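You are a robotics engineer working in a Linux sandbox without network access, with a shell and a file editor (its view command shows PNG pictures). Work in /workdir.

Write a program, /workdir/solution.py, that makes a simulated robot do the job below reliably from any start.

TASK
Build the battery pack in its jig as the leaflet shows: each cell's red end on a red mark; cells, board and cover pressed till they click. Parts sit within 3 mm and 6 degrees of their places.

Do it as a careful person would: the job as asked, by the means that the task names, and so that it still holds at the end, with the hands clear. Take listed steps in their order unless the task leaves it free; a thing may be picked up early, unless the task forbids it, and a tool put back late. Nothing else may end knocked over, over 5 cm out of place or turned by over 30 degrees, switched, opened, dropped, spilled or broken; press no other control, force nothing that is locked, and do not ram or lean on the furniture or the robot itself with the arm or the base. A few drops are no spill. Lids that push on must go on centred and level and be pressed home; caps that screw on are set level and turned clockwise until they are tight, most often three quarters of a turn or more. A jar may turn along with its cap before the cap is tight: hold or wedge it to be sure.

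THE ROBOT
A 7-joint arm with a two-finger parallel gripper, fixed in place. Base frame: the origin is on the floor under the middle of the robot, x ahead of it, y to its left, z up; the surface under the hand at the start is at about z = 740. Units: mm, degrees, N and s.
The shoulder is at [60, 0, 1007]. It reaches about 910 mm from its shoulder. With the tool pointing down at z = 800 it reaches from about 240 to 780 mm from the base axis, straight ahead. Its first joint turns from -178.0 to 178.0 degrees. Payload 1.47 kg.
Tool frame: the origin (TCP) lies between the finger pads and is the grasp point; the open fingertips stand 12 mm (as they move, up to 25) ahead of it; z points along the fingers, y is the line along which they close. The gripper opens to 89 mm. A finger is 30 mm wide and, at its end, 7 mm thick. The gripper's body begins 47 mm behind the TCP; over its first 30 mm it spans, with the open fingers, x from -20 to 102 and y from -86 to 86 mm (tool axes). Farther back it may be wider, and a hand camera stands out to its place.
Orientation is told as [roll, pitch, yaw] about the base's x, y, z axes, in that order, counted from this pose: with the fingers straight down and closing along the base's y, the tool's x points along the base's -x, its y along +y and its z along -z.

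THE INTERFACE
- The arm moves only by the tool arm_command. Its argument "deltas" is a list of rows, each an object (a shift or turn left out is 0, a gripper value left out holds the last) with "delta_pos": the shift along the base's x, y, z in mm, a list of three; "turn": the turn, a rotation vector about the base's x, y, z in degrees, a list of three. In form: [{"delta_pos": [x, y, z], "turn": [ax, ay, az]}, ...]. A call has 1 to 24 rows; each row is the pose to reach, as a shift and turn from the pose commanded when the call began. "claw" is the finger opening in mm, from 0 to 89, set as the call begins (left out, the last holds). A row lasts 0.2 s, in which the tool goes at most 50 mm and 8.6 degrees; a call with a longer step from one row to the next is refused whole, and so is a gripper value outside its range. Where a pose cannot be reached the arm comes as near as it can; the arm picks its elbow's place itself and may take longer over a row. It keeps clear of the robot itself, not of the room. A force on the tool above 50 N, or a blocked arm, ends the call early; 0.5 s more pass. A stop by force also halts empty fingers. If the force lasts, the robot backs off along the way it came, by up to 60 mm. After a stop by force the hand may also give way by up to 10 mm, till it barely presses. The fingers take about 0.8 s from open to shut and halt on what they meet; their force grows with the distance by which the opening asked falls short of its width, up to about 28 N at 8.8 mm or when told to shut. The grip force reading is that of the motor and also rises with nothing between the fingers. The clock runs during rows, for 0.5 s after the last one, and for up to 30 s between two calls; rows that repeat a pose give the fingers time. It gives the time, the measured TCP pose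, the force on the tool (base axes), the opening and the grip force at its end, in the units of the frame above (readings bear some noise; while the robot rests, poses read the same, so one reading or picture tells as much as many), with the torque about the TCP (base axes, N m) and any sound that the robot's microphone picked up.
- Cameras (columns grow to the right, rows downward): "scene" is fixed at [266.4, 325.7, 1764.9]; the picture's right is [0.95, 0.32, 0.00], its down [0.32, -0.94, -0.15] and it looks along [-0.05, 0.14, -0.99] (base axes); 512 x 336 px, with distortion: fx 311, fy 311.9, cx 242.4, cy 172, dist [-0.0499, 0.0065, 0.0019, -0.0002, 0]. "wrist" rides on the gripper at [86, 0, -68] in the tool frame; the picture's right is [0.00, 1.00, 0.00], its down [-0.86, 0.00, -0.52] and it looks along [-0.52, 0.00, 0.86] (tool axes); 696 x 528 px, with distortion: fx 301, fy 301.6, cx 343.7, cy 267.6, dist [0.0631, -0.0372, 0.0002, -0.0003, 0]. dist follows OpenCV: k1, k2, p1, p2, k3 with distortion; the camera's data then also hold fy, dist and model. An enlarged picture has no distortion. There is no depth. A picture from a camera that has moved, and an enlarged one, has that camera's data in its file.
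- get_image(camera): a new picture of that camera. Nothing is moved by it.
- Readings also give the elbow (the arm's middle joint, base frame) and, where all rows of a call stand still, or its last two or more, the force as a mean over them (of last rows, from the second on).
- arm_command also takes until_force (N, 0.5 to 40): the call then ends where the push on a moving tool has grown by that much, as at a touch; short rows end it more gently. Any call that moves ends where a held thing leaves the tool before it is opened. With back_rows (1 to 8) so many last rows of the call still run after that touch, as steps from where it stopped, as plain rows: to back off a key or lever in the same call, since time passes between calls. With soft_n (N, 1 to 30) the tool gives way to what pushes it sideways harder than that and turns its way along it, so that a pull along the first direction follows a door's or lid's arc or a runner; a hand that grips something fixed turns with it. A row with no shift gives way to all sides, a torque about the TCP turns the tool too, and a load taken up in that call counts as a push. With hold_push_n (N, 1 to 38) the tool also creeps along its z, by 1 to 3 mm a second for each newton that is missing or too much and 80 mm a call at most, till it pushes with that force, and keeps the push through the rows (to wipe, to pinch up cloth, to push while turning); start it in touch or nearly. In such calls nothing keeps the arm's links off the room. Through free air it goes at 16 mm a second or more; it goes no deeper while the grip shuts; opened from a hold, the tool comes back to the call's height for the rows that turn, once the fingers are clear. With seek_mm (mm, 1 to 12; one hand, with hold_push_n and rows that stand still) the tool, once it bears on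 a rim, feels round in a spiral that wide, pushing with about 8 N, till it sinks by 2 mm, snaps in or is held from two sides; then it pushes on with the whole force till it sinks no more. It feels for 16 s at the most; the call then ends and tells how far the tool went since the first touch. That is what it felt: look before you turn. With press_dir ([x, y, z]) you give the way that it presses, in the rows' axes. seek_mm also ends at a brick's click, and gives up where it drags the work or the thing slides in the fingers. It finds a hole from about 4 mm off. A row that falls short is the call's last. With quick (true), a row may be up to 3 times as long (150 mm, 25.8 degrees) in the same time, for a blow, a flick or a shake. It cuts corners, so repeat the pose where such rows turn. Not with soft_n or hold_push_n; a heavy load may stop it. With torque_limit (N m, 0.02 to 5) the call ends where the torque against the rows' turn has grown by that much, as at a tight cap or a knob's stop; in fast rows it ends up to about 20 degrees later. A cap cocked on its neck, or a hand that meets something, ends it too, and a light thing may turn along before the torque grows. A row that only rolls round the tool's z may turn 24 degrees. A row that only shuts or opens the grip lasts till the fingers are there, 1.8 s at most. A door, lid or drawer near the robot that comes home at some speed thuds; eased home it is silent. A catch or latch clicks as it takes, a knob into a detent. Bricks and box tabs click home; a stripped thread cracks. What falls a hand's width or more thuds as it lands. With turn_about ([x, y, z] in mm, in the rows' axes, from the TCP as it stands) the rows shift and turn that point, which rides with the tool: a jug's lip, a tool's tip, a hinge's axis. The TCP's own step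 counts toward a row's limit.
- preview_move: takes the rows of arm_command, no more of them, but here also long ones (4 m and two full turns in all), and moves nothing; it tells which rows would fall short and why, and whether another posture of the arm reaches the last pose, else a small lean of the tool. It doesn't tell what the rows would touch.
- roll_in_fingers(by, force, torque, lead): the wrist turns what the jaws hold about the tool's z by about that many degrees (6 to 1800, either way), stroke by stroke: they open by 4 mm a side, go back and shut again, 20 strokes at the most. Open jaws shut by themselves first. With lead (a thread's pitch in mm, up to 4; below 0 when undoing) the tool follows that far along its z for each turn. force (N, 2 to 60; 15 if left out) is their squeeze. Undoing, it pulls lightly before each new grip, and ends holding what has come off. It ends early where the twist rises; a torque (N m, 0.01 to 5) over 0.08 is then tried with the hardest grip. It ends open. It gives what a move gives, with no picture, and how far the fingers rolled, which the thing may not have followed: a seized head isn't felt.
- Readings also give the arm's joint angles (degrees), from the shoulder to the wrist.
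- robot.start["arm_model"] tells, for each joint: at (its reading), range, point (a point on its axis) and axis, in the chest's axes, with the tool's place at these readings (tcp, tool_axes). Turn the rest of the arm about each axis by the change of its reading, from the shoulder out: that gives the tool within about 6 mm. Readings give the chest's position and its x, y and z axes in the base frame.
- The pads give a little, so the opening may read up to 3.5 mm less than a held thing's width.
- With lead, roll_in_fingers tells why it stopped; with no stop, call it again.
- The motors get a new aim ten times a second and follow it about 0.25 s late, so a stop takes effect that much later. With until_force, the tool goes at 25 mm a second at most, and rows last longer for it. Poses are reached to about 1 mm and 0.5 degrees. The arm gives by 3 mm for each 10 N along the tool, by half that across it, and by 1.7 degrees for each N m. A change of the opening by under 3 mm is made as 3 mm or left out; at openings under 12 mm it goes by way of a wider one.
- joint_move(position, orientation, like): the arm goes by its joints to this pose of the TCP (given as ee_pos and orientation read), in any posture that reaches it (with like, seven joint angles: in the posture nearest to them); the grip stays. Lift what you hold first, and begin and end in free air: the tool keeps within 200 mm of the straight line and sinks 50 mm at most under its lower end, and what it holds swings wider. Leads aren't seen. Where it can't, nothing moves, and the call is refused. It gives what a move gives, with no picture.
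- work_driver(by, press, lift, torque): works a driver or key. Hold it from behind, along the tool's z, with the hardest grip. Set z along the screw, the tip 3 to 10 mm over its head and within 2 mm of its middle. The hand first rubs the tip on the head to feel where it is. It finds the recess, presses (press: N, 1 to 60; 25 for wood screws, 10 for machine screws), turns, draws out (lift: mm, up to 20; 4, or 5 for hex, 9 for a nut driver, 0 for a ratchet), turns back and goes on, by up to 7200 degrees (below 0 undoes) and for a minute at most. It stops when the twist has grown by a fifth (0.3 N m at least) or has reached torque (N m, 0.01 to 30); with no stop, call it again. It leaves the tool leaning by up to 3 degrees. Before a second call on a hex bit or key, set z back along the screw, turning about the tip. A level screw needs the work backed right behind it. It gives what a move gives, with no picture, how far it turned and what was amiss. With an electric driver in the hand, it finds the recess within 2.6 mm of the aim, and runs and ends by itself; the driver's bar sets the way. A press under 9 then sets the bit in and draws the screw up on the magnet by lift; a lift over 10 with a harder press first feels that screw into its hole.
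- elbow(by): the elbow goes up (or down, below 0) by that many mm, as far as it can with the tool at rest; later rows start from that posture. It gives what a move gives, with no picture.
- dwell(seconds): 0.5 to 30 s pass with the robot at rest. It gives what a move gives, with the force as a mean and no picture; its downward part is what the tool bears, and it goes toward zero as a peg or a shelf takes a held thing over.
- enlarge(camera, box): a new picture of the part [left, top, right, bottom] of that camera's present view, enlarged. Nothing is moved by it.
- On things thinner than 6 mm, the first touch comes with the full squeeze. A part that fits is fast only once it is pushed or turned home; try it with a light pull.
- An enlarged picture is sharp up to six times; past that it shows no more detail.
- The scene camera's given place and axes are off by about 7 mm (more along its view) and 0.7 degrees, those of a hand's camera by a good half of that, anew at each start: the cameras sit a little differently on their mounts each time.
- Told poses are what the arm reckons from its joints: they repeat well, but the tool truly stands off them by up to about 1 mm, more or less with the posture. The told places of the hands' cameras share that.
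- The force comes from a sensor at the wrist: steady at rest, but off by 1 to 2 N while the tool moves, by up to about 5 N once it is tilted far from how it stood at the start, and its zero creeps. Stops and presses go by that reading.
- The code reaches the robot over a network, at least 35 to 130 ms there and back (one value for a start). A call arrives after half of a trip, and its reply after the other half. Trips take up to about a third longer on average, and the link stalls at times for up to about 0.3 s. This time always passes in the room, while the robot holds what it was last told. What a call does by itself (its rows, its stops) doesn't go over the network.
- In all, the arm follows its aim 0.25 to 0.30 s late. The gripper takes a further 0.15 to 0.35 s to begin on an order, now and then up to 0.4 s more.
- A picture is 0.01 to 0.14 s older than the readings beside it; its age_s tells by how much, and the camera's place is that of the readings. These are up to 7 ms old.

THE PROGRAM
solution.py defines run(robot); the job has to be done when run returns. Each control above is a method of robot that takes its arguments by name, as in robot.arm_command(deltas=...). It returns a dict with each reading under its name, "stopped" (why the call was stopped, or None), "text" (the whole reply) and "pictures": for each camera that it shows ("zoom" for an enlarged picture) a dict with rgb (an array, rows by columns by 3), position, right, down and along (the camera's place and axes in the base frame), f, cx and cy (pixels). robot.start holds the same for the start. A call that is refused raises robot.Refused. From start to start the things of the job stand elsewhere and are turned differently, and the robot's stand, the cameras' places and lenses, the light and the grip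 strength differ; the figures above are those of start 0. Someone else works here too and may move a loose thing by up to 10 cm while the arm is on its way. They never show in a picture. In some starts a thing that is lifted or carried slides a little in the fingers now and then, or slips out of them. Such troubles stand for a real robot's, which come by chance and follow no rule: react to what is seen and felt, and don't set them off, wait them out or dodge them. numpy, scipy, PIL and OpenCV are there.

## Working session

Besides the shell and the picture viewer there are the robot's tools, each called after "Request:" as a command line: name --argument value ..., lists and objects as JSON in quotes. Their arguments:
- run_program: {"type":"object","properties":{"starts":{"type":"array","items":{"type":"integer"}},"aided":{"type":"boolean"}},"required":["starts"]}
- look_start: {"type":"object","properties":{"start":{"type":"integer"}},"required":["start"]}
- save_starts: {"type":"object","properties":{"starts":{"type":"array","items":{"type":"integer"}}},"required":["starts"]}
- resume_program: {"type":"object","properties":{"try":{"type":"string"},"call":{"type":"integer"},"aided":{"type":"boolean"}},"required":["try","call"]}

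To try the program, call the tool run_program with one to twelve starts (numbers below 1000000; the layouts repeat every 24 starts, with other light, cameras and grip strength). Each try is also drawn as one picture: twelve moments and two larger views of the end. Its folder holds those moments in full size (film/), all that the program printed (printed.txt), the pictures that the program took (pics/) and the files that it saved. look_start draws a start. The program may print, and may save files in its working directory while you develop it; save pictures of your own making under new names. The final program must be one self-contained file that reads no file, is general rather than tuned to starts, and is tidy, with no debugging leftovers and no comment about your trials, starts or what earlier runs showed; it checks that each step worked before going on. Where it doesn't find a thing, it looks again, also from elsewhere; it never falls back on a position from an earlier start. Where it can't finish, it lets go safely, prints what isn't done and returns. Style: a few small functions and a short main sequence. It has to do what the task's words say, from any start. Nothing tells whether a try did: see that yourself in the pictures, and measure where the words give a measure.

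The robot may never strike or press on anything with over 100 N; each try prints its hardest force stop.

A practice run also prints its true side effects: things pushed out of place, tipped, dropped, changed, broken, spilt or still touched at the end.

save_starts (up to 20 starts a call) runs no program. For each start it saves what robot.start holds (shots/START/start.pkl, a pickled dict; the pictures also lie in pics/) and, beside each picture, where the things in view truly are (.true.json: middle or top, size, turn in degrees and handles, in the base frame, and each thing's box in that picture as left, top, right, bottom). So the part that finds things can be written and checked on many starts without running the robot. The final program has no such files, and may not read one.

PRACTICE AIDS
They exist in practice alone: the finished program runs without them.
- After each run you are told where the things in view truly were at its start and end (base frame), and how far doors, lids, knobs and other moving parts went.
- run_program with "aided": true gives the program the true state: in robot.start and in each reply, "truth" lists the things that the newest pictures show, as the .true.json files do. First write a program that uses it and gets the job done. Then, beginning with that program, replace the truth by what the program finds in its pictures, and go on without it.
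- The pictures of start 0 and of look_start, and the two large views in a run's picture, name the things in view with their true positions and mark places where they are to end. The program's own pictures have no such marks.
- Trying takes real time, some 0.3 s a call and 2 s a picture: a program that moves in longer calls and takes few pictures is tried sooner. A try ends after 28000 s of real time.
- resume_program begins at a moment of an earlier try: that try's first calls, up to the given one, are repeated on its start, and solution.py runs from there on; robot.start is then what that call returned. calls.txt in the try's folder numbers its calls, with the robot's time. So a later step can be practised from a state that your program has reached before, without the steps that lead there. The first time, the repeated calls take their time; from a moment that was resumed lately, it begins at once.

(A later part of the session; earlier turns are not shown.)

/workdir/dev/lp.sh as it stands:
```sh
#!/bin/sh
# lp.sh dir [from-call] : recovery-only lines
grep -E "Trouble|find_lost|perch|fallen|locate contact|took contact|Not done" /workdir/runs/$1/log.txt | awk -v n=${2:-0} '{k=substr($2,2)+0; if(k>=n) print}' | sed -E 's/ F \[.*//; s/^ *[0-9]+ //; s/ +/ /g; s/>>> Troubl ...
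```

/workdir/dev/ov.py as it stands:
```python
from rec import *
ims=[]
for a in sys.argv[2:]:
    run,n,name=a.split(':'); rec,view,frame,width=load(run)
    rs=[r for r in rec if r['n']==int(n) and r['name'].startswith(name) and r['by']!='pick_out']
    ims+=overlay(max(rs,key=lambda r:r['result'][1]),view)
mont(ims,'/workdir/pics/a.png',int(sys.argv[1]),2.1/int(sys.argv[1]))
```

Request:
run_program --starts '[4,7,13,20,22,9]'

```text
start 4: the program ran to its end; ended at 914 s after 697 calls; force stops 0; side effects: none; picture: runs/043_start4/film.png
truly, at the start (base frame, mm): battery jig middle [46.0, 586.0, 749.0], turned -14.0 degrees; battery shell middle [35.0, 424.0, 756.0], turned 0.0 degrees; contact plate middle [363.0, 644.0, 753.0], turned -22.0 degrees; contact plate middle [402.0, 629.0, 753.0], turned -22.0 degrees; contact plate middle [441.0, 614.0, 753.0], turned -22.0 degrees; contact plate middle [481.0, 598.0, 753.0], turned -22.0 degrees; protection board middle [370.0, 518.0, 753.0], turned -47.0 degrees; battery cover middle [35.0, 336.0, 751.0], turned 0.0 degrees; lithium cell middle [173.0, 358.0, 749.0], turned 97.0 degrees; lithium cell middle [478.0, 316.0, 749.0], turned 151.0 degrees; lithium cell middle [318.0, 367.0, 753.0], turned 92.0 degrees; lithium cell middle [475.0, 389.0, 749.0], turned 177.0 degrees; lithium cell middle [255.0, 432.0, 753.0], turned 0.0 degrees; lithium cell middle [282.0, 306.0, 753.0], turned -176.0 degrees; shell tray middle [35.0, 380.0, 743.0], turned 0.0 degrees; cell tray middle [305.0, 380.0, 747.0], turned 0.0 degrees
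truly, at the end (base frame, mm): battery jig middle [46.0, 586.0, 749.0], turned -13.0 degrees; battery shell middle [46.0, 586.0, 764.0], turned -14.0 degrees; contact plate middle [-55.0, 611.0, 763.0], turned -14.0 degrees; contact plate middle [207.0, 409.0, 748.0], turned 0.0 degrees; protection board middle [370.0, 517.0, 753.0], turned -46.0 degrees; battery cover middle [35.0, 338.0, 751.0], turned 0.0 degrees; lithium cell middle [172.0, 358.0, 749.0], turned 97.0 degrees; lithium cell middle [478.0, 316.0, 749.0], turned 151.0 degrees; lithium cell middle [318.0, 367.0, 753.0], turned 92.0 degrees; lithium cell middle [475.0, 389.0, 749.0], turned 177.0 degrees; lithium cell middle [255.0, 432.0, 753.0], turned 0.0 degrees; lithium cell middle [282.0, 306.0, 753.0], turned -176.0 degrees; cell tray middle [305.0, 380.0, 747.0], turned 0.0 degrees; shell tray middle [35.0, 382.0, 743.0], turned 0.0 degrees; plate tray middle [409.0, 590.0, 746.0], turned -21.0 degrees; battery leaflet middle [152.0, 827.0, 873.0], turned 0.0 degrees
truly, parts that move: print key slides from 0 (shut) to 2 (open) mm: -0 at the start, -0 to -0 on the way, -0 at the end
Trouble: TEST DROP at 0.60
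Trouble: the contact plate is not where it was seen
Trouble: a move was stopped: stopped in row 9: the held thing left the tool; the commanded pose is now the measured one
Trouble: the fingers did not shut on the fallen plate
Trouble: the fingers did not shut on the fallen plate
Trouble: the fingers did not shut on the fallen plate
Trouble: the fingers did not shut on the fallen plate
Trouble: TEST DROP at 0.52
Trouble: the contact plate is not where it was seen
Trouble: a pose is out of reach
Trouble: it found no way there; nothing moved
Trouble: it found no way there; nothing moved
Trouble: it found no way there; nothing moved
Trouble: it found no way there; nothing moved
Trouble: it found no way there; nothing moved
Trouble: it found no way there; nothing moved
Not done: contact plate, contact plate, contact plate

start 7: the program ran to its end; ended at 732 s after 582 calls; force stops 0; side effects: none; picture: runs/043_start7/film.png
truly, at the start (base frame, mm): battery jig middle [465.0, 518.0, 749.0], turned 149.0 degrees; battery shell middle [325.0, 432.0, 756.0], turned -48.0 degrees; contact plate middle [622.0, 396.0, 753.0], turned -28.0 degrees; contact plate middle [659.0, 376.0, 753.0], turned -28.0 degrees; contact plate middle [696.0, 357.0, 753.0], turned -28.0 degrees; contact plate middle [733.0, 337.0, 753.0], turned -28.0 degrees; protection board middle [662.0, 265.0, 753.0], turned 153.0 degrees; battery cover middle [260.0, 373.0, 751.0], turned -48.0 degrees; lithium cell middle [294.0, 229.0, 749.0], turned 130.0 degrees; lithium cell middle [587.0, 130.0, 749.0], turned -135.0 degrees; lithium cell middle [444.0, 76.0, 749.0], turned 124.0 degrees; lithium cell middle [649.0, 109.0, 749.0], turned 142.0 degrees; lithium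 cell middle [576.0, 40.0, 749.0], turned -155.0 degrees; lithium cell middle [517.0, 194.0, 753.0], turned -45.0 degrees; cell tray middle [484.0, 195.0, 747.0], turned -45.0 degrees
truly, at the end (base frame, mm): battery jig middle [465.0, 518.0, 749.0], turned 149.0 degrees; battery shell middle [465.0, 518.0, 764.0], turned -31.0 degrees; contact plate middle [376.0, 571.0, 763.0], turned -31.0 degrees; contact plate middle [495.0, 500.0, 763.0], turned 149.0 degrees; contact plate middle [554.0, 466.0, 763.0], turned -31.0 degrees; protection board middle [661.0, 264.0, 753.0], turned 154.0 degrees; battery cover middle [260.0, 373.0, 751.0], turned -48.0 degrees; lithium cell middle [294.0, 229.0, 749.0], turned 130.0 degrees; lithium cell middle [587.0, 130.0, 749.0], turned -135.0 degrees; lithium cell middle [444.0, 76.0, 749.0], turned 124.0 degrees; lithium cell middle [649.0, 109.0, 749.0], turned 142.0 degrees; lithium cell middle [576.0, 40.0, 749.0], turned -155.0 degrees; lithium cell middle [517.0, 194.0, 753.0], turned -45.0 degrees; plate tray middle [662.0, 338.0, 746.0], turned -28.0 degrees; battery leaflet middle [691.0, 645.0, 873.0], turned -40.0 degrees; shell tray middle [293.0, 402.0, 743.0], turned -48.0 degrees
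truly, parts that move: print key slides from 0 (shut) to 2 (open) mm: -0 at the start, -0 to -0 on the way, -0 at the end
Trouble: TEST DROP at 0.23
Trouble: the contact plate is not where it was seen
Trouble: TEST DROP at 0.43
Trouble: the contact plate is not where it was seen
Trouble: TEST DROP at 0.44
Trouble: the contact plate is not where it was seen
The battery pack is built.

start 13: the program ran to its end; ended at 992 s after 812 calls; force stops 0; side effects: none; picture: runs/043_start13/film.png
truly, at the start (base frame, mm): battery jig middle [495.0, -10.0, 749.0], turned -90.0 degrees; battery shell middle [378.0, 73.0, 756.0], turned -85.0 degrees; contact plate middle [554.0, -192.0, 753.0], turned -90.0 degrees; contact plate middle [554.0, -234.0, 753.0], turned -90.0 degrees; contact plate middle [554.0, -276.0, 753.0], turned -90.0 degrees; contact plate middle [554.0, -318.0, 753.0], turned -90.0 degrees; protection board middle [357.0, -365.0, 746.0], turned -175.0 degrees; battery cover middle [290.0, 66.0, 751.0], turned -85.0 degrees; lithium cell middle [472.0, -393.0, 749.0], turned 112.0 degrees; lithium cell middle [312.0, -269.0, 753.0], turned 112.0 degrees; lithium cell middle [334.0, -147.0, 753.0], turned 92.0 degrees; lithium cell middle [250.0, -347.0, 749.0], turned 107.0 degrees; lithium cell middle [528.0, -392.0, 749.0], turned -111.0 degrees; lithium cell middle [389.0, -245.0, 753.0], turned 92.0 degrees; plate tray middle [522.0, -255.0, 746.0], turned -90.0 degrees; cell tray middle [336.0, -197.0, 747.0], turned -88.0 degrees
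truly, at the end (base frame, mm): battery jig middle [495.0, -10.0, 749.0], turned -90.0 degrees; battery shell middle [495.0, -10.0, 764.0], turned -90.0 degrees; contact plate middle [494.0, 96.0, 773.0], turned -90.0 degrees; contact plate middle [495.0, 24.0, 763.0], turned 90.0 degrees; contact plate middle [496.0, -45.0, 763.0], turned -90.0 degrees; contact plate middle [495.0, -114.0, 763.0], turned -90.0 degrees; protection board middle [357.0, -365.0, 746.0], turned -175.0 degrees; battery cover middle [291.0, 66.0, 751.0], turned -85.0 degrees; lithium cell middle [472.0, -393.0, 749.0], turned 112.0 degrees; lithium cell middle [312.0, -269.0, 753.0], turned 112.0 degrees; lithium cell middle [334.0, -147.0, 753.0], turned 92.0 degrees; lithium cell middle [250.0, -347.0, 749.0], turned 107.0 degrees; lithium cell middle [528.0, -392.0, 749.0], turned -111.0 degrees; lithium cell middle [389.0, -245.0, 753.0], turned 92.0 degrees; plate tray middle [522.0, -255.0, 746.0], turned -90.0 degrees; cell tray middle [336.0, -197.0, 747.0], turned -88.0 degrees
truly, parts that move: print key slides from 0 (shut) to 2 (open) mm: -0 at the start, -0 to -0 on the way, -0 at the end
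Trouble: TEST DROP at 1.00
Trouble: TEST DROP at 0.70
Trouble: the contact plate is not where it was seen
Trouble: the fingers did not shut on the fallen plate
Trouble: the fingers met something at the fallen plate
Trouble: the fingers met something at the fallen plate
Trouble: TEST DROP at 0.89
Trouble: the contact plate is not where it was seen
Trouble: a move was stopped: stopped in row 7: the held thing left the tool; the commanded pose is now the measured one
Trouble: a pose is out of reach
The battery pack is built.

start 20: the program ran to its end; ended at 716 s after 590 calls; force stops 0; side effects: none; picture: runs/043_start20/film.png
truly, at the start (base frame, mm): battery jig middle [60.0, 545.0, 749.0], turned 0.0 degrees; battery shell middle [-16.0, 404.0, 756.0], turned -2.0 degrees; contact plate middle [267.0, 668.0, 753.0], turned -11.0 degrees; contact plate middle [308.0, 660.0, 753.0], turned -11.0 degrees; contact plate middle [349.0, 652.0, 753.0], turned -11.0 degrees; contact plate middle [391.0, 643.0, 753.0], turned -11.0 degrees; protection board middle [421.0, 408.0, 746.0], turned -36.0 degrees; battery cover middle [-19.0, 316.0, 751.0], turned -2.0 degrees; lithium cell middle [213.0, 380.0, 753.0], turned 179.0 degrees; lithium cell middle [384.0, 310.0, 749.0], turned -102.0 degrees; lithium cell middle [131.0, 677.0, 749.0], turned 137.0 degrees; lithium cell middle [459.0, 619.0, 749.0], turned -101.0 degrees; lithium cell middle [196.0, 267.0, 749.0], turned -176.0 degrees; lithium cell middle [11.0, 650.0, 749.0], turned -58.0 degrees; cell tray middle [255.0, 380.0, 747.0], turned 0.0 degrees; shell tray middle [-18.0, 360.0, 743.0], turned -2.0 degrees
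truly, at the end (base frame, mm): battery jig middle [60.0, 545.0, 749.0], turned 0.0 degrees; battery shell middle [60.0, 545.0, 764.0], turned 0.0 degrees; contact plate middle [-44.0, 545.0, 763.0], turned 180.0 degrees; contact plate middle [94.0, 546.0, 763.0], turned 180.0 degrees; contact plate middle [164.0, 546.0, 763.0], turned 0.0 degrees; protection board middle [421.0, 408.0, 746.0], turned -36.0 degrees; battery cover middle [-19.0, 316.0, 751.0], turned -2.0 degrees; lithium cell middle [213.0, 380.0, 753.0], turned 179.0 degrees; lithium cell middle [384.0, 310.0, 749.0], turned -102.0 degrees; lithium cell middle [131.0, 677.0, 749.0], turned 137.0 degrees; lithium cell middle [459.0, 619.0, 749.0], turned -101.0 degrees; lithium cell middle [196.0, 267.0, 749.0], turned -176.0 degrees; lithium cell middle [11.0, 650.0, 749.0], turned -58.0 degrees; plate tray middle [322.0, 625.0, 746.0], turned -12.0 degrees; cell tray middle [255.0, 380.0, 747.0], turned 0.0 degrees; shell tray middle [-18.0, 360.0, 743.0], turned -2.0 degrees
truly, parts that move: print key slides from 0 (shut) to 2 (open) mm: -0 at the start, -0 to -0 on the way, -0 at the end
Trouble: TEST DROP at 1.00
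Trouble: the contact plate is not where it was seen
Trouble: TEST DROP at 0.19
Trouble: the contact plate is not where it was seen
Trouble: TEST DROP at 0.87
Trouble: the contact plate is not where it was seen
The battery pack is built.

start 22: the program ran to its end; ended at 875 s after 703 calls; force stops 0; side effects: none; picture: runs/043_start22/film.png
truly, at the start (base frame, mm): battery jig middle [508.0, -62.0, 749.0], turned 92.0 degrees; battery shell middle [377.0, 27.0, 756.0], turned -88.0 degrees; contact plate middle [565.0, -239.0, 753.0], turned -88.0 degrees; contact plate middle [566.0, -281.0, 753.0], turned -88.0 degrees; contact plate middle [568.0, -323.0, 753.0], turned -88.0 degrees; contact plate middle [569.0, -365.0, 753.0], turned -88.0 degrees; protection board middle [493.0, -305.0, 758.0], turned -88.0 degrees; battery cover middle [289.0, 25.0, 751.0], turned -88.0 degrees; lithium cell middle [280.0, -206.0, 753.0], turned -87.0 degrees; lithium cell middle [356.0, -417.0, 749.0], turned 20.0 degrees; lithium cell middle [593.0, -148.0, 749.0], turned -92.0 degrees; lithium cell middle [306.0, -301.0, 753.0], turned -14.0 degrees; lithium cell middle [384.0, -200.0, 753.0], turned -87.0 degrees; lithium cell middle [384.0, -388.0, 749.0], turned -180.0 degrees; cell tray middle [335.0, -253.0, 747.0], turned -87.0 degrees; plate tray middle [535.0, -303.0, 746.0], turned -88.0 degrees
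truly, at the end (base frame, mm): battery jig middle [508.0, -62.0, 749.0], turned 92.0 degrees; battery shell middle [508.0, -62.0, 764.0], turned -88.0 degrees; contact plate middle [505.0, 42.0, 763.0], turned -88.0 degrees; contact plate middle [508.0, -59.0, 756.0], turned 52.0 degrees; contact plate middle [568.0, -323.0, 753.0], turned -88.0 degrees; contact plate middle [569.0, -365.0, 753.0], turned -88.0 degrees; protection board middle [493.0, -305.0, 758.0], turned -88.0 degrees; battery cover middle [289.0, 25.0, 751.0], turned -88.0 degrees; lithium cell middle [280.0, -206.0, 753.0], turned -87.0 degrees; lithium cell middle [356.0, -417.0, 749.0], turned 20.0 degrees; lithium cell middle [593.0, -148.0, 749.0], turned -92.0 degrees; lithium cell middle [306.0, -301.0, 753.0], turned -14.0 degrees; lithium cell middle [384.0, -200.0, 753.0], turned -87.0 degrees; lithium cell middle [384.0, -388.0, 749.0], turned -180.0 degrees; shell tray middle [333.0, 26.0, 743.0], turned -88.0 degrees; plate tray middle [535.0, -303.0, 746.0], turned -88.0 degrees
truly, parts that move: print key slides from 0 (shut) to 2 (open) mm: -0 at the start, -0 to -0 on the way, -0 at the end
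Trouble: TEST DROP at 0.87
Trouble: the contact plate is not where it was seen
Trouble: TEST DROP at 0.95
Trouble: the contact plate is not where it was seen
Trouble: the fingers did not shut on the fallen plate
Trouble: the fingers did not shut on the fallen plate
Trouble: the fingers did not shut on the fallen plate
Trouble: the fingers did not shut on the fallen plate
Trouble: the fingers did not shut on the fallen plate
Trouble: the fingers did not shut on the fallen plate
Trouble: the fingers met something at the fallen plate
Not done: contact plate, contact plate, contact plate

start 9: the program ran to its end; ended at 1242 s after 1006 calls; force stops 0; side effects: none; picture: runs/043_start9/film.png
truly, at the start (base frame, mm): battery jig middle [10.0, 595.0, 749.0], turned 0.0 degrees; battery shell middle [-81.0, 473.0, 756.0], turned -1.0 degrees; contact plate middle [199.0, 644.0, 753.0], turned 5.0 degrees; contact plate middle [241.0, 648.0, 753.0], turned 5.0 degrees; contact plate middle [283.0, 651.0, 753.0], turned 5.0 degrees; contact plate middle [324.0, 655.0, 753.0], turned 5.0 degrees; protection board middle [390.0, 583.0, 746.0], turned 83.0 degrees; battery cover middle [-82.0, 385.0, 751.0], turned -1.0 degrees; lithium cell middle [80.0, 383.0, 749.0], turned -84.0 degrees; lithium cell middle [255.0, 378.0, 753.0], turned -180.0 degrees; lithium cell middle [155.0, 430.0, 753.0], turned -180.0 degrees; lithium cell middle [372.0, 393.0, 749.0], turned 84.0 degrees; lithium cell middle [249.0, 450.0, 753.0], turned -115.0 degrees; lithium cell middle [71.0, 492.0, 749.0], turned -87.0 degrees; shell tray middle [-81.0, 429.0, 743.0], turned -1.0 degrees; cell tray middle [205.0, 430.0, 747.0], turned 0.0 degrees
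truly, at the end (base frame, mm): battery jig middle [10.0, 595.0, 749.0], turned 0.0 degrees; battery shell middle [10.0, 595.0, 764.0], turned 0.0 degrees; contact plate middle [-93.0, 595.0, 763.0], turned 0.0 degrees; contact plate middle [-24.0, 595.0, 763.0], turned -180.0 degrees; contact plate middle [45.0, 596.0, 763.0], turned 0.0 degrees; contact plate middle [114.0, 595.0, 763.0], turned 0.0 degrees; protection board middle [390.0, 583.0, 746.0], turned 83.0 degrees; battery cover middle [-82.0, 386.0, 751.0], turned -1.0 degrees; lithium cell middle [80.0, 383.0, 749.0], turned -84.0 degrees; lithium cell middle [255.0, 378.0, 753.0], turned -180.0 degrees; lithium cell middle [155.0, 430.0, 753.0], turned -180.0 degrees; lithium cell middle [372.0, 393.0, 749.0], turned 84.0 degrees; lithium cell middle [249.0, 450.0, 753.0], turned -115.0 degrees; lithium cell middle [71.0, 492.0, 749.0], turned -87.0 degrees; plate tray middle [265.0, 618.0, 746.0], turned 5.0 degrees; cell tray middle [205.0, 430.0, 747.0], turned 0.0 degrees
Trouble: TEST DROP at 1.00
Trouble: the contact plate is not where it was seen
Trouble: TEST DROP at 0.30
Trouble: the contact plate is not where it was seen
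Trouble: the contact plate is not where it was seen
Trouble: the fingers did not shut on the fallen plate
Trouble: the fingers did not shut on the fallen plate
Trouble: TEST DROP at 0.54
Trouble: the contact plate is not where it was seen
The battery pack is built.
```

```bash
cd /workdir && for s in 13 4 22 9; do echo == $s; dev/lp.sh 043_start$s 80 75 | grep -v "locate P share 0.[5-9]\|took P w 5... cost [0-3]\.\|locate P share 0.[0-3]\|not where it was" | cut -c1-105; done
```

```text
== 13
#81 !! TEST DROP at 1.00
#126 !! TEST DROP at 0.70
#197 find_lost (([-361.6, 311.2, 21.7, 14.5, 2.2, 4.7]), [-0.02, 0.25, 0.97])
#206 perch [-554. 108.4 19.1 -0. 0.1 94.7]
#214 locate F share 0.77 [-361.7 311.2 22.1 13.6 -4.7 4.5]
#222 !! the fingers did not shut on the F
#271 find_lost (([-356.6, 309.7, 21.5, 14.6, 2.8, -3.6]), [-0.06, 0.25, 0.97])
#280 perch [-397.7 95.3 18.9 -0. 0.1 4.7]
#287 locate F share 0.75 [-356.5 309.8 21.9 14.1 -0.7 -4.2]
#292 !! the fingers met something at the F
#337 find_lost (([-356.7, 309.4, 21.6, 12.9, 2.9, -4.6]), [-0.07, 0.22, 0.97])
#346 perch [-553.8 108.1 19.1 -0. 0. 94.7]
#353 locate F share 0.76 [-356.7 309.4 21.9 12.5 3.8 -4.7]
#355 !! the fingers met something at the F
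#396 find_lost (([-356.4, 309.6, 21.6, 13.6, 2.7, -4. ]), [-0.06, 0.23, 0.97])
#405 perch [-397.6 95.5 18.9 -0. 0.1 4.7]
#414 locate F share 0.74 [-356.4 309.6 22. 12. -5.4 -3.7]
#423 took F w 51.1 cost 0.9 direct [ 6. 0. 21.3 0. 0. 0. ] room 57 stretch 329
#435 took F w 51.1 cost 12.6 direct [22.4 0. 14.2 0. 66. 0. ] room 17 stretch 352
#452 locate P share 1.00 [-514.2 173.6 4.6 0.1 -0.6 5. ]
#486 !! TEST DROP at 0.89
#555 find_lost (([-358.9, 300.2, 21.1, 9.5, 3.1, 4.7]), [-0.04, 0.17, 0.98])
#564 perch [-553.7 108.4 19.1 -0. 0.1 94.7]
#571 locate F share 0.69 [-358.7 299.9 20.3 11.3 -1.3 5. ]
#574 took F w 16.8 cost 9.0 STAGE [ -0. 20. 24. 0. 0. -90.] room 73 stretch 343
#588 locate F share 0.77 [-514.7 173.6 3.9 -0. 0. 4.8]
#591 took F w 51.1 cost 0.9 direct [ 6. 0. 21.3 0. 0. 0. ] room 59 stretch 250
#594 !! the held thing left the tool
#634 find_lost (([-523.3, 177.9, 4.5, 0.3, -1.9, 20.1]), [0.03, -0.01, 1.0])
#643 perch [-553.8 108.4 19.1 -0. 0.1 94.7]
#650 locate F share 0.88 [-523.4 177.6 4. 0. -0. 20. ]
#653 took F w 17.2 cost 6.0 STAGE [ 0. 0. 24. 0. 0. -90.] room 61 stretch 256
#667 locate F share 0.92 [-514.3 174.7 3.9 -0. 0. 4.5]
#670 took F w 51.1 cost 2.4 direct [ 6. 0. 21.3 0. 0. 0. ] room 59 stretch 251
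#682 took F w 51.1 cost 12.6 direct [22.4 0. 14.2 0. 66. 0. ] room 17 stretch 489
#686 !! a pose is out of reach
#764 find_lost (([-515. , 173.5, 13.1, -7.1, 90.5, -175.2]), [1.0, -0.0, -0.01])
== 4
#81 !! TEST DROP at 0.60
#159 find_lost (([-387.5, 376.5, 0.7, 0.8, -0.5, 56.2]), [0.02, -0.0, 1.0])
#162 perch [-456.8 278.3 11.9 0. -0. -103.9]
#168 locate F share 0.86 [-387.5 376.4 -0. 0. -0. 56. ]
#171 took F w 51.1 cost 2.4 direct [ 6. 0. 21.3 0. 0. 0. ] room 55 stretch 565
#184 took F w 51.1 cost 12.6 direct [22.4 0. 14.2 0. 66. 0. ] room 11 stretch 308
#186 !! the held thing left the tool
#225 find_lost (([-464.6, 249.4, 0.4, 0.5, -1. , 38.6]), [0.02, -0.0, 1.0])
#228 perch [-457.1 278.4 12.1 0. -0. -103.8]
#234 locate F share 0.90 [-464.5 249.4 -0. -0. -0. 38.7]
#237 took F w 17.3 cost 6.8 STAGE [ 0. -5. 24. 0. 0. -90.] room 57 stretch 422
#251 locate F share 0.95 [-512.4 171.7 3.9 -0. -0. -0.6]
#255 !! the fingers did not shut on the F
#300 find_lost (([-513.1, 169.3, 5.6, 0. , -0.7, -0.4]), [0.01, 0.0, 1.0])
#303 perch [-457.1 278.5 11.9 0. 0. -103.9]
#309 locate F share 0.71 [-512.8 169.1 3.9 -0. -0. -1.5]
#313 !! the fingers did not shut on the F
#359 find_lost (([-512.5, 166.6, 4.8, -0.4, -12.1, -1.6]), [0.21, -0.0, 0.98])
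#362 perch [-457. 278.5 11.8 -0. -0. -103.8]
#368 locate F share 0.72 [-512.2 166.7 4. 0. 0. -1.7]
#372 !! the fingers did not shut on the F
#423 find_lost (([-512.9, 163. , 3.9, -0.2, -2.7, -2.2]), [0.05, -0.0, 1.0])
#426 perch [-457.1 278.4 11.9 -0. -0. -103.9]
#432 locate F share 0.73 [-513.1 162.9 4. -0. -0. -2.2]
#436 !! the fingers did not shut on the F
#482 find_lost (([-513.2, 160.1, 4.1, -0.3, -2.8, -2.6]), [0.05, -0.0, 1.0])
#485 perch [-457.2 278.4 11.9 0. 0. -103.9]
#491 locate F share 0.80 [-513. 160.3 4. 0. 0. -2.4]
#494 took F w 51.1 cost 0.9 direct [ 6. 0. 21.3 0. 0. 0. ] room 59 stretch 337
#506 took F w 51.1 cost 12.6 direct [22.4 0. 14.2 0. 66. 0. ] room 11 stretch 309
#554 took P w 51.7 cost 9.8 direct [-1.2 -2.4 33.6 4. -8. -0.3] room 52 stretch 616
#559 !! TEST DROP at 0.52
#633 find_lost (([-341.1, 400.3, 1. , -0.9, 4. , 27.2]), [-0.07, 0.02, 1.0])
#636 perch [-457. 278.4 12. 0. -0. -103.9]
#642 locate F share 0.63 [-340.9 400.1 -0. 0. -0. 26.6]
#645 took F w 51.1 cost 0.9 direct [ -6. 0. 21.3 0. 0. 180. ] room 25 stretch 589
#657 took F w 51.1 cost 12.6 direct [22.4 0. 14.2 0. 66. 0. ] room 12 stretch 308
#661 !! a pose is out of reach
#665 !! it found no way there; nothing
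#669 !! it found no way there; nothing
#673 !! it found no way there; nothing
#677 !! it found no way there; nothing
#681 !! it found no way there; nothing
#685 !! it found no way there; nothing
#697 >>> Not done: P, contact plate, contact plate
== 22
#81 !! TEST DROP at 0.87
#157 find_lost (([-436.8, 245. , 11.4, 8.7, -1.6, 45.2]), [0.13, 0.09, 0.99])
#166 perch [-419.9 91. 19. -0. 0. 1.1]
#173 locate F share 0.78 [-436.8 244.8 11.1 10.4 -3.4 45.3]
#176 took F w 51.1 cost 2.4 direct [ -6. 0. 21.3 0. 0. 180. ] room 54 stretch 262
#188 took F w 51.1 cost 12.6 direct [22.4 0. 14.2 0. 66. 0. ] room 24 stretch 372
#208 locate P share 1.00 [-531.6 175.9 4.1 0. 0.7 -178.8]
#242 !! TEST DROP at 0.95
#312 find_lost (([-434.8, 313.9, 20.2, 10.4, 3.3, 5.3]), [-0.04, 0.18, 0.98])
#321 perch [-420. 91.3 19. -0. 0. 1.2]
#328 locate F share 0.79 [-435. 314. 20.5 9. 3.6 4.7]
#332 !! the fingers did not shut on the F
#372 find_lost (([-439.9, 312.7, 20. , 10.1, 3.3, 6.3]), [-0.04, 0.18, 0.98])
#381 perch [-419.9 91.2 19. -0. 0. 1.2]
#391 locate F share 0.71 [-439.7 312.6 20.7 10.8 -4.2 5.6]
#395 !! the fingers did not shut on the F
#437 find_lost (([-431.5, 313. , 20. , 10.3, 3.7, 2.1]), [-0.06, 0.18, 0.98])
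#446 perch [-420. 91.4 19. -0. 0. 1.2]
#456 locate F share 0.73 [-431.3 313. 20.5 10.6 -2.8 1.6]
#460 !! the fingers did not shut on the F
#500 find_lost (([-432.4, 311.7, 20. , 10.5, 3.4, 1.2]), [-0.06, 0.18, 0.98])
#509 perch [-419.9 91.5 19. -0. 0. 1.2]
#516 locate F share 0.77 [-432.7 311.6 20.6 10.2 3.6 1.1]
#520 !! the fingers did not shut on the F
#560 find_lost (([-438.7, 311.1, 20.5, 8.1, 3.9, 1.4]), [-0.07, 0.14, 0.99])
#569 perch [-420. 91.2 19. 0. -0. 1.2]
#576 locate F share 0.81 [-438.4 311.3 19.9 9.7 3.4 2.2]
#580 !! the fingers did not shut on the F
#620 find_lost (([-445.1, 307.7, 20.1, 6.2, -1.1, 11.1]), [0.04, 0.1, 0.99])
#629 perch [-420. 91.4 18.9 -0. 0. 1.2]
#636 locate F share 0.81 [-444.9 307.9 19.6 7.9 -1.7 11.7]
#640 !! the fingers did not shut on the F
#678 find_lost (([-444.1, 307.1, 16.6, -0.2, 3.8, 5.5]), [-0.07, 0.0, 1.0])
#687 perch [-420.1 91.3 19. -0. 0. 1.2]
#694 locate F share 0.71 [-444.1 307.1 15.5 0.6 -4.2 5.5]
#702 !! the fingers met something at the F
#703 >>> Not done: P, contact plate, contact plate
== 9
#81 !! TEST DROP at 1.00
#154 find_lost (([-522.1, 301.9, 25. , 0.6, 5.1, -8. ]), [-0.09, -0.0, 1.0])
#158 perch [-482.9 258.1 11.6 0. -0. -90.6]
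#164 locate F share 0.63 [-521.5 301.7 24.9 -0.6 -3. -8.1]
#167 took F w 51.1 cost 0.9 direct [ -6. 0. 21.3 0. 0. 180. ] room 77 stretch 546
#179 took F w 51.1 cost 12.6 direct [22.4 0. 14.2 0. 66. 0. ] room 12 stretch 336
#195 locate P share 1.00 [-519.5 179.2 4. 0. 0.3 178.7]
#229 !! TEST DROP at 0.30
#310 find_lost (([-251.9, 340.2, 6.8, -1.3, 17.8, 3.6]), [-0.31, -0.0, 0.95])
#319 perch [-412.1 88.6 18.9 0. 0.1 -1.6]
#327 locate F share 0.72 [-251.6 340.2 6.1 -1.3 17.5 3.6]
#330 took F w 51.1 cost 15.6 STAGE [-10.9 0. 25.3 -0. -45. 180. ] room 52 stretch 553
#346 locate F share 0.71 [-520.4 178.5 3.9 -0. -0. 178.1]
#349 took F w 51.1 cost 0.9 direct [ 6. 0. 21.3 0. 0. 0. ] room 59 stretch 419
#364 took F w 51.1 cost 12.6 direct [22.4 0. 14.2 0. 66. 0. ] room 18 stretch 385
#472 find_lost (([-512.2, 178.3, 3.8, -0.3, -2.4, -1.6]), [0.04, -0.0, 1.0])
#476 perch [-482.9 258.2 11.5 0. -0. -90.6]
#482 locate F share 0.77 [-512.2 178.2 3.9 -0. -0. -1.7]
#486 !! the fingers did not shut on the F
#599 find_lost (([-513.2, 185.5, 5. , 1.8, 1.6, -1.1]), [-0.03, 0.03, 1.0])
#612 perch [-412.3 89.2 18.9 0. 0.1 -1.6]
#619 locate F share 0.80 [-512.6 185.6 3.9 0. 0. -2. ]
#626 took F w 17.3 cost 6.0 STAGE [ 0. 0. 24. 0. 0. 90.] room 61 stretch 422
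#640 locate F share 0.89 [-520.4 179.5 3.9 -0. -0. -1.7]
#644 !! the fingers did not shut on the F
#714 find_lost (([-520.7, 185.4, 3.9, -0.7, -0.8, -2.2]), [0.01, -0.01, 1.0])
#723 perch [-412.2 89.2 18.9 0. 0.1 -1.6]
#730 locate F share 0.80 [-520.7 185.3 3.9 -0. -0. -2. ]
#733 took F w 17.3 cost 6.0 STAGE [ 0. 0. 24. 0. 0. -90.] room 61 stretch 423
#747 locate F share 0.82 [-521.1 179.1 3.9 -0. -0. -1.9]
#750 took F w 51.1 cost 0.9 direct [ -6. 0. 21.3 0. 0. 180. ] room 59 stretch 420
#765 took F w 51.1 cost 12.6 direct [22.4 0. 14.2 0. 66. 0. ] room 18 stretch 384
#783 locate P share 1.00 [-520.3 179.8 4. -0. -0.6 178.4]
#817 !! TEST DROP at 0.54
#893 find_lost (([-217.7, 340.2, 4.4, -0.2, 0.4, 17.1]), [-0.01, -0.0, 1.0])
#906 perch [-412.2 89.6 18.9 0. 0. -1.6]
#914 locate F share 0.68 [-217.4 340.3 3.9 -0. 0. 16.2]
#917 took F w 51.1 cost 15.2 STAGE [ -1.9 0. 25.3 -0. -45. 180. ] room 35 stretch 516
#933 locate F share 0.77 [-518.9 180.8 3.9 0. 0. 178.8]
#936 took F w 51.1 cost 2.4 direct [ -6. 0. 21.3 0. 0. 180. ] room 59 stretch 416
#948 took F w 51.1 cost 12.6 direct [22.4 0. 14.2 0. 66. 0. ] room 18 stretch 385
#990 locate P share 1.00 [-111.9 358.2 3.6 0.1 -0.8 4. ]
```

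```bash
cd /workdir && f() { awk -v a=$2 -v b=$3 '{k=substr($2,2)+0; if(k>=a && k<=b) print}' runs/$1/log.txt | grep -v survey | sed -E 's/ +/ /g' | cut -c1-200; }; f 043_start13 81 112; f 043_start13 682 700;  f 043_start4 650 666; cd dev; python ov.py 2 043_start13:$(grep -m1 "sits True contact" ../runs/043_start13/log.txt | awk '{print substr($2,2)}'):top
```

```text
 92 #81 >>> Trouble: TEST DROP at 1.00
 97 #83 straighten J[-18, -28, 0, 125, 0, 83, -18] el -1
 107 #95 locate jig share 0.71 [-431.7 291. 12. 0. 0. 0.1] moved [ 0.4 -0.4 -0. 0. 0. -0. ]
 107 #95 inspect play [0.29, 0.23, 0.11] share 0.92 J[-8, 2, 7, 133, 0, 45, -1] el -1
 118 #104 sits True contact plate share 0.48 [-0.2 0.6 -0. -0. -0. 0.3]
 119 #108 sits True contact plate share 0.41 [-1. 0.3 -0. -0. -0.3 0.1]
 123 #112 inspect play [0.28, 0.21, 0.12] share 0.92 J[-11, 2, 10, 133, 0, 45, -1] el -2
 843 #682 took fallen plate w 51.1 cost 12.6 direct [22.4 0. 14.2 0. 66. 0. ] dev [0.5 0. 0.2] room 17 stretch 489 F [0.6 1.6 3.6] J[10, 42, 5, 105, 7, 98, -172] el -16
 850 #686 >>> Trouble: a pose is out of reach
 856 #688 straighten J[-17, -28, -1, 125, 0, 84, -18] el -3
 866 #692 touch True tool-goal [-0.1 -0.6 2.8] z 776.0 F [1.9 0.4 0.4]
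 874 #697 straighten J[-18, -29, 0, 125, 0, 83, -18] el 0
 847 #650 touch True tool-goal [0.1 0.6 2.3] z 775.2 F [-0.2 -0.5 0.5]
 859 #656 touch False tool-goal [-0.3 0.2 0.1] z 766.3 F [ 0.6 0.2 -1.2]
 861 #657 took fallen plate w 51.1 cost 12.6 direct [22.4 0. 14.2 0. 66. 0. ] dev [-0.2 0. 0. ] room 12 stretch 308 F [ 0.5 0. -1.2] J[106, 52, -9, 142, 20, -76, 12] el 39
 868 #661 >>> Trouble: a pose is out of reach
 872 #665 >>> Trouble: it found no way there; nothing moved
```

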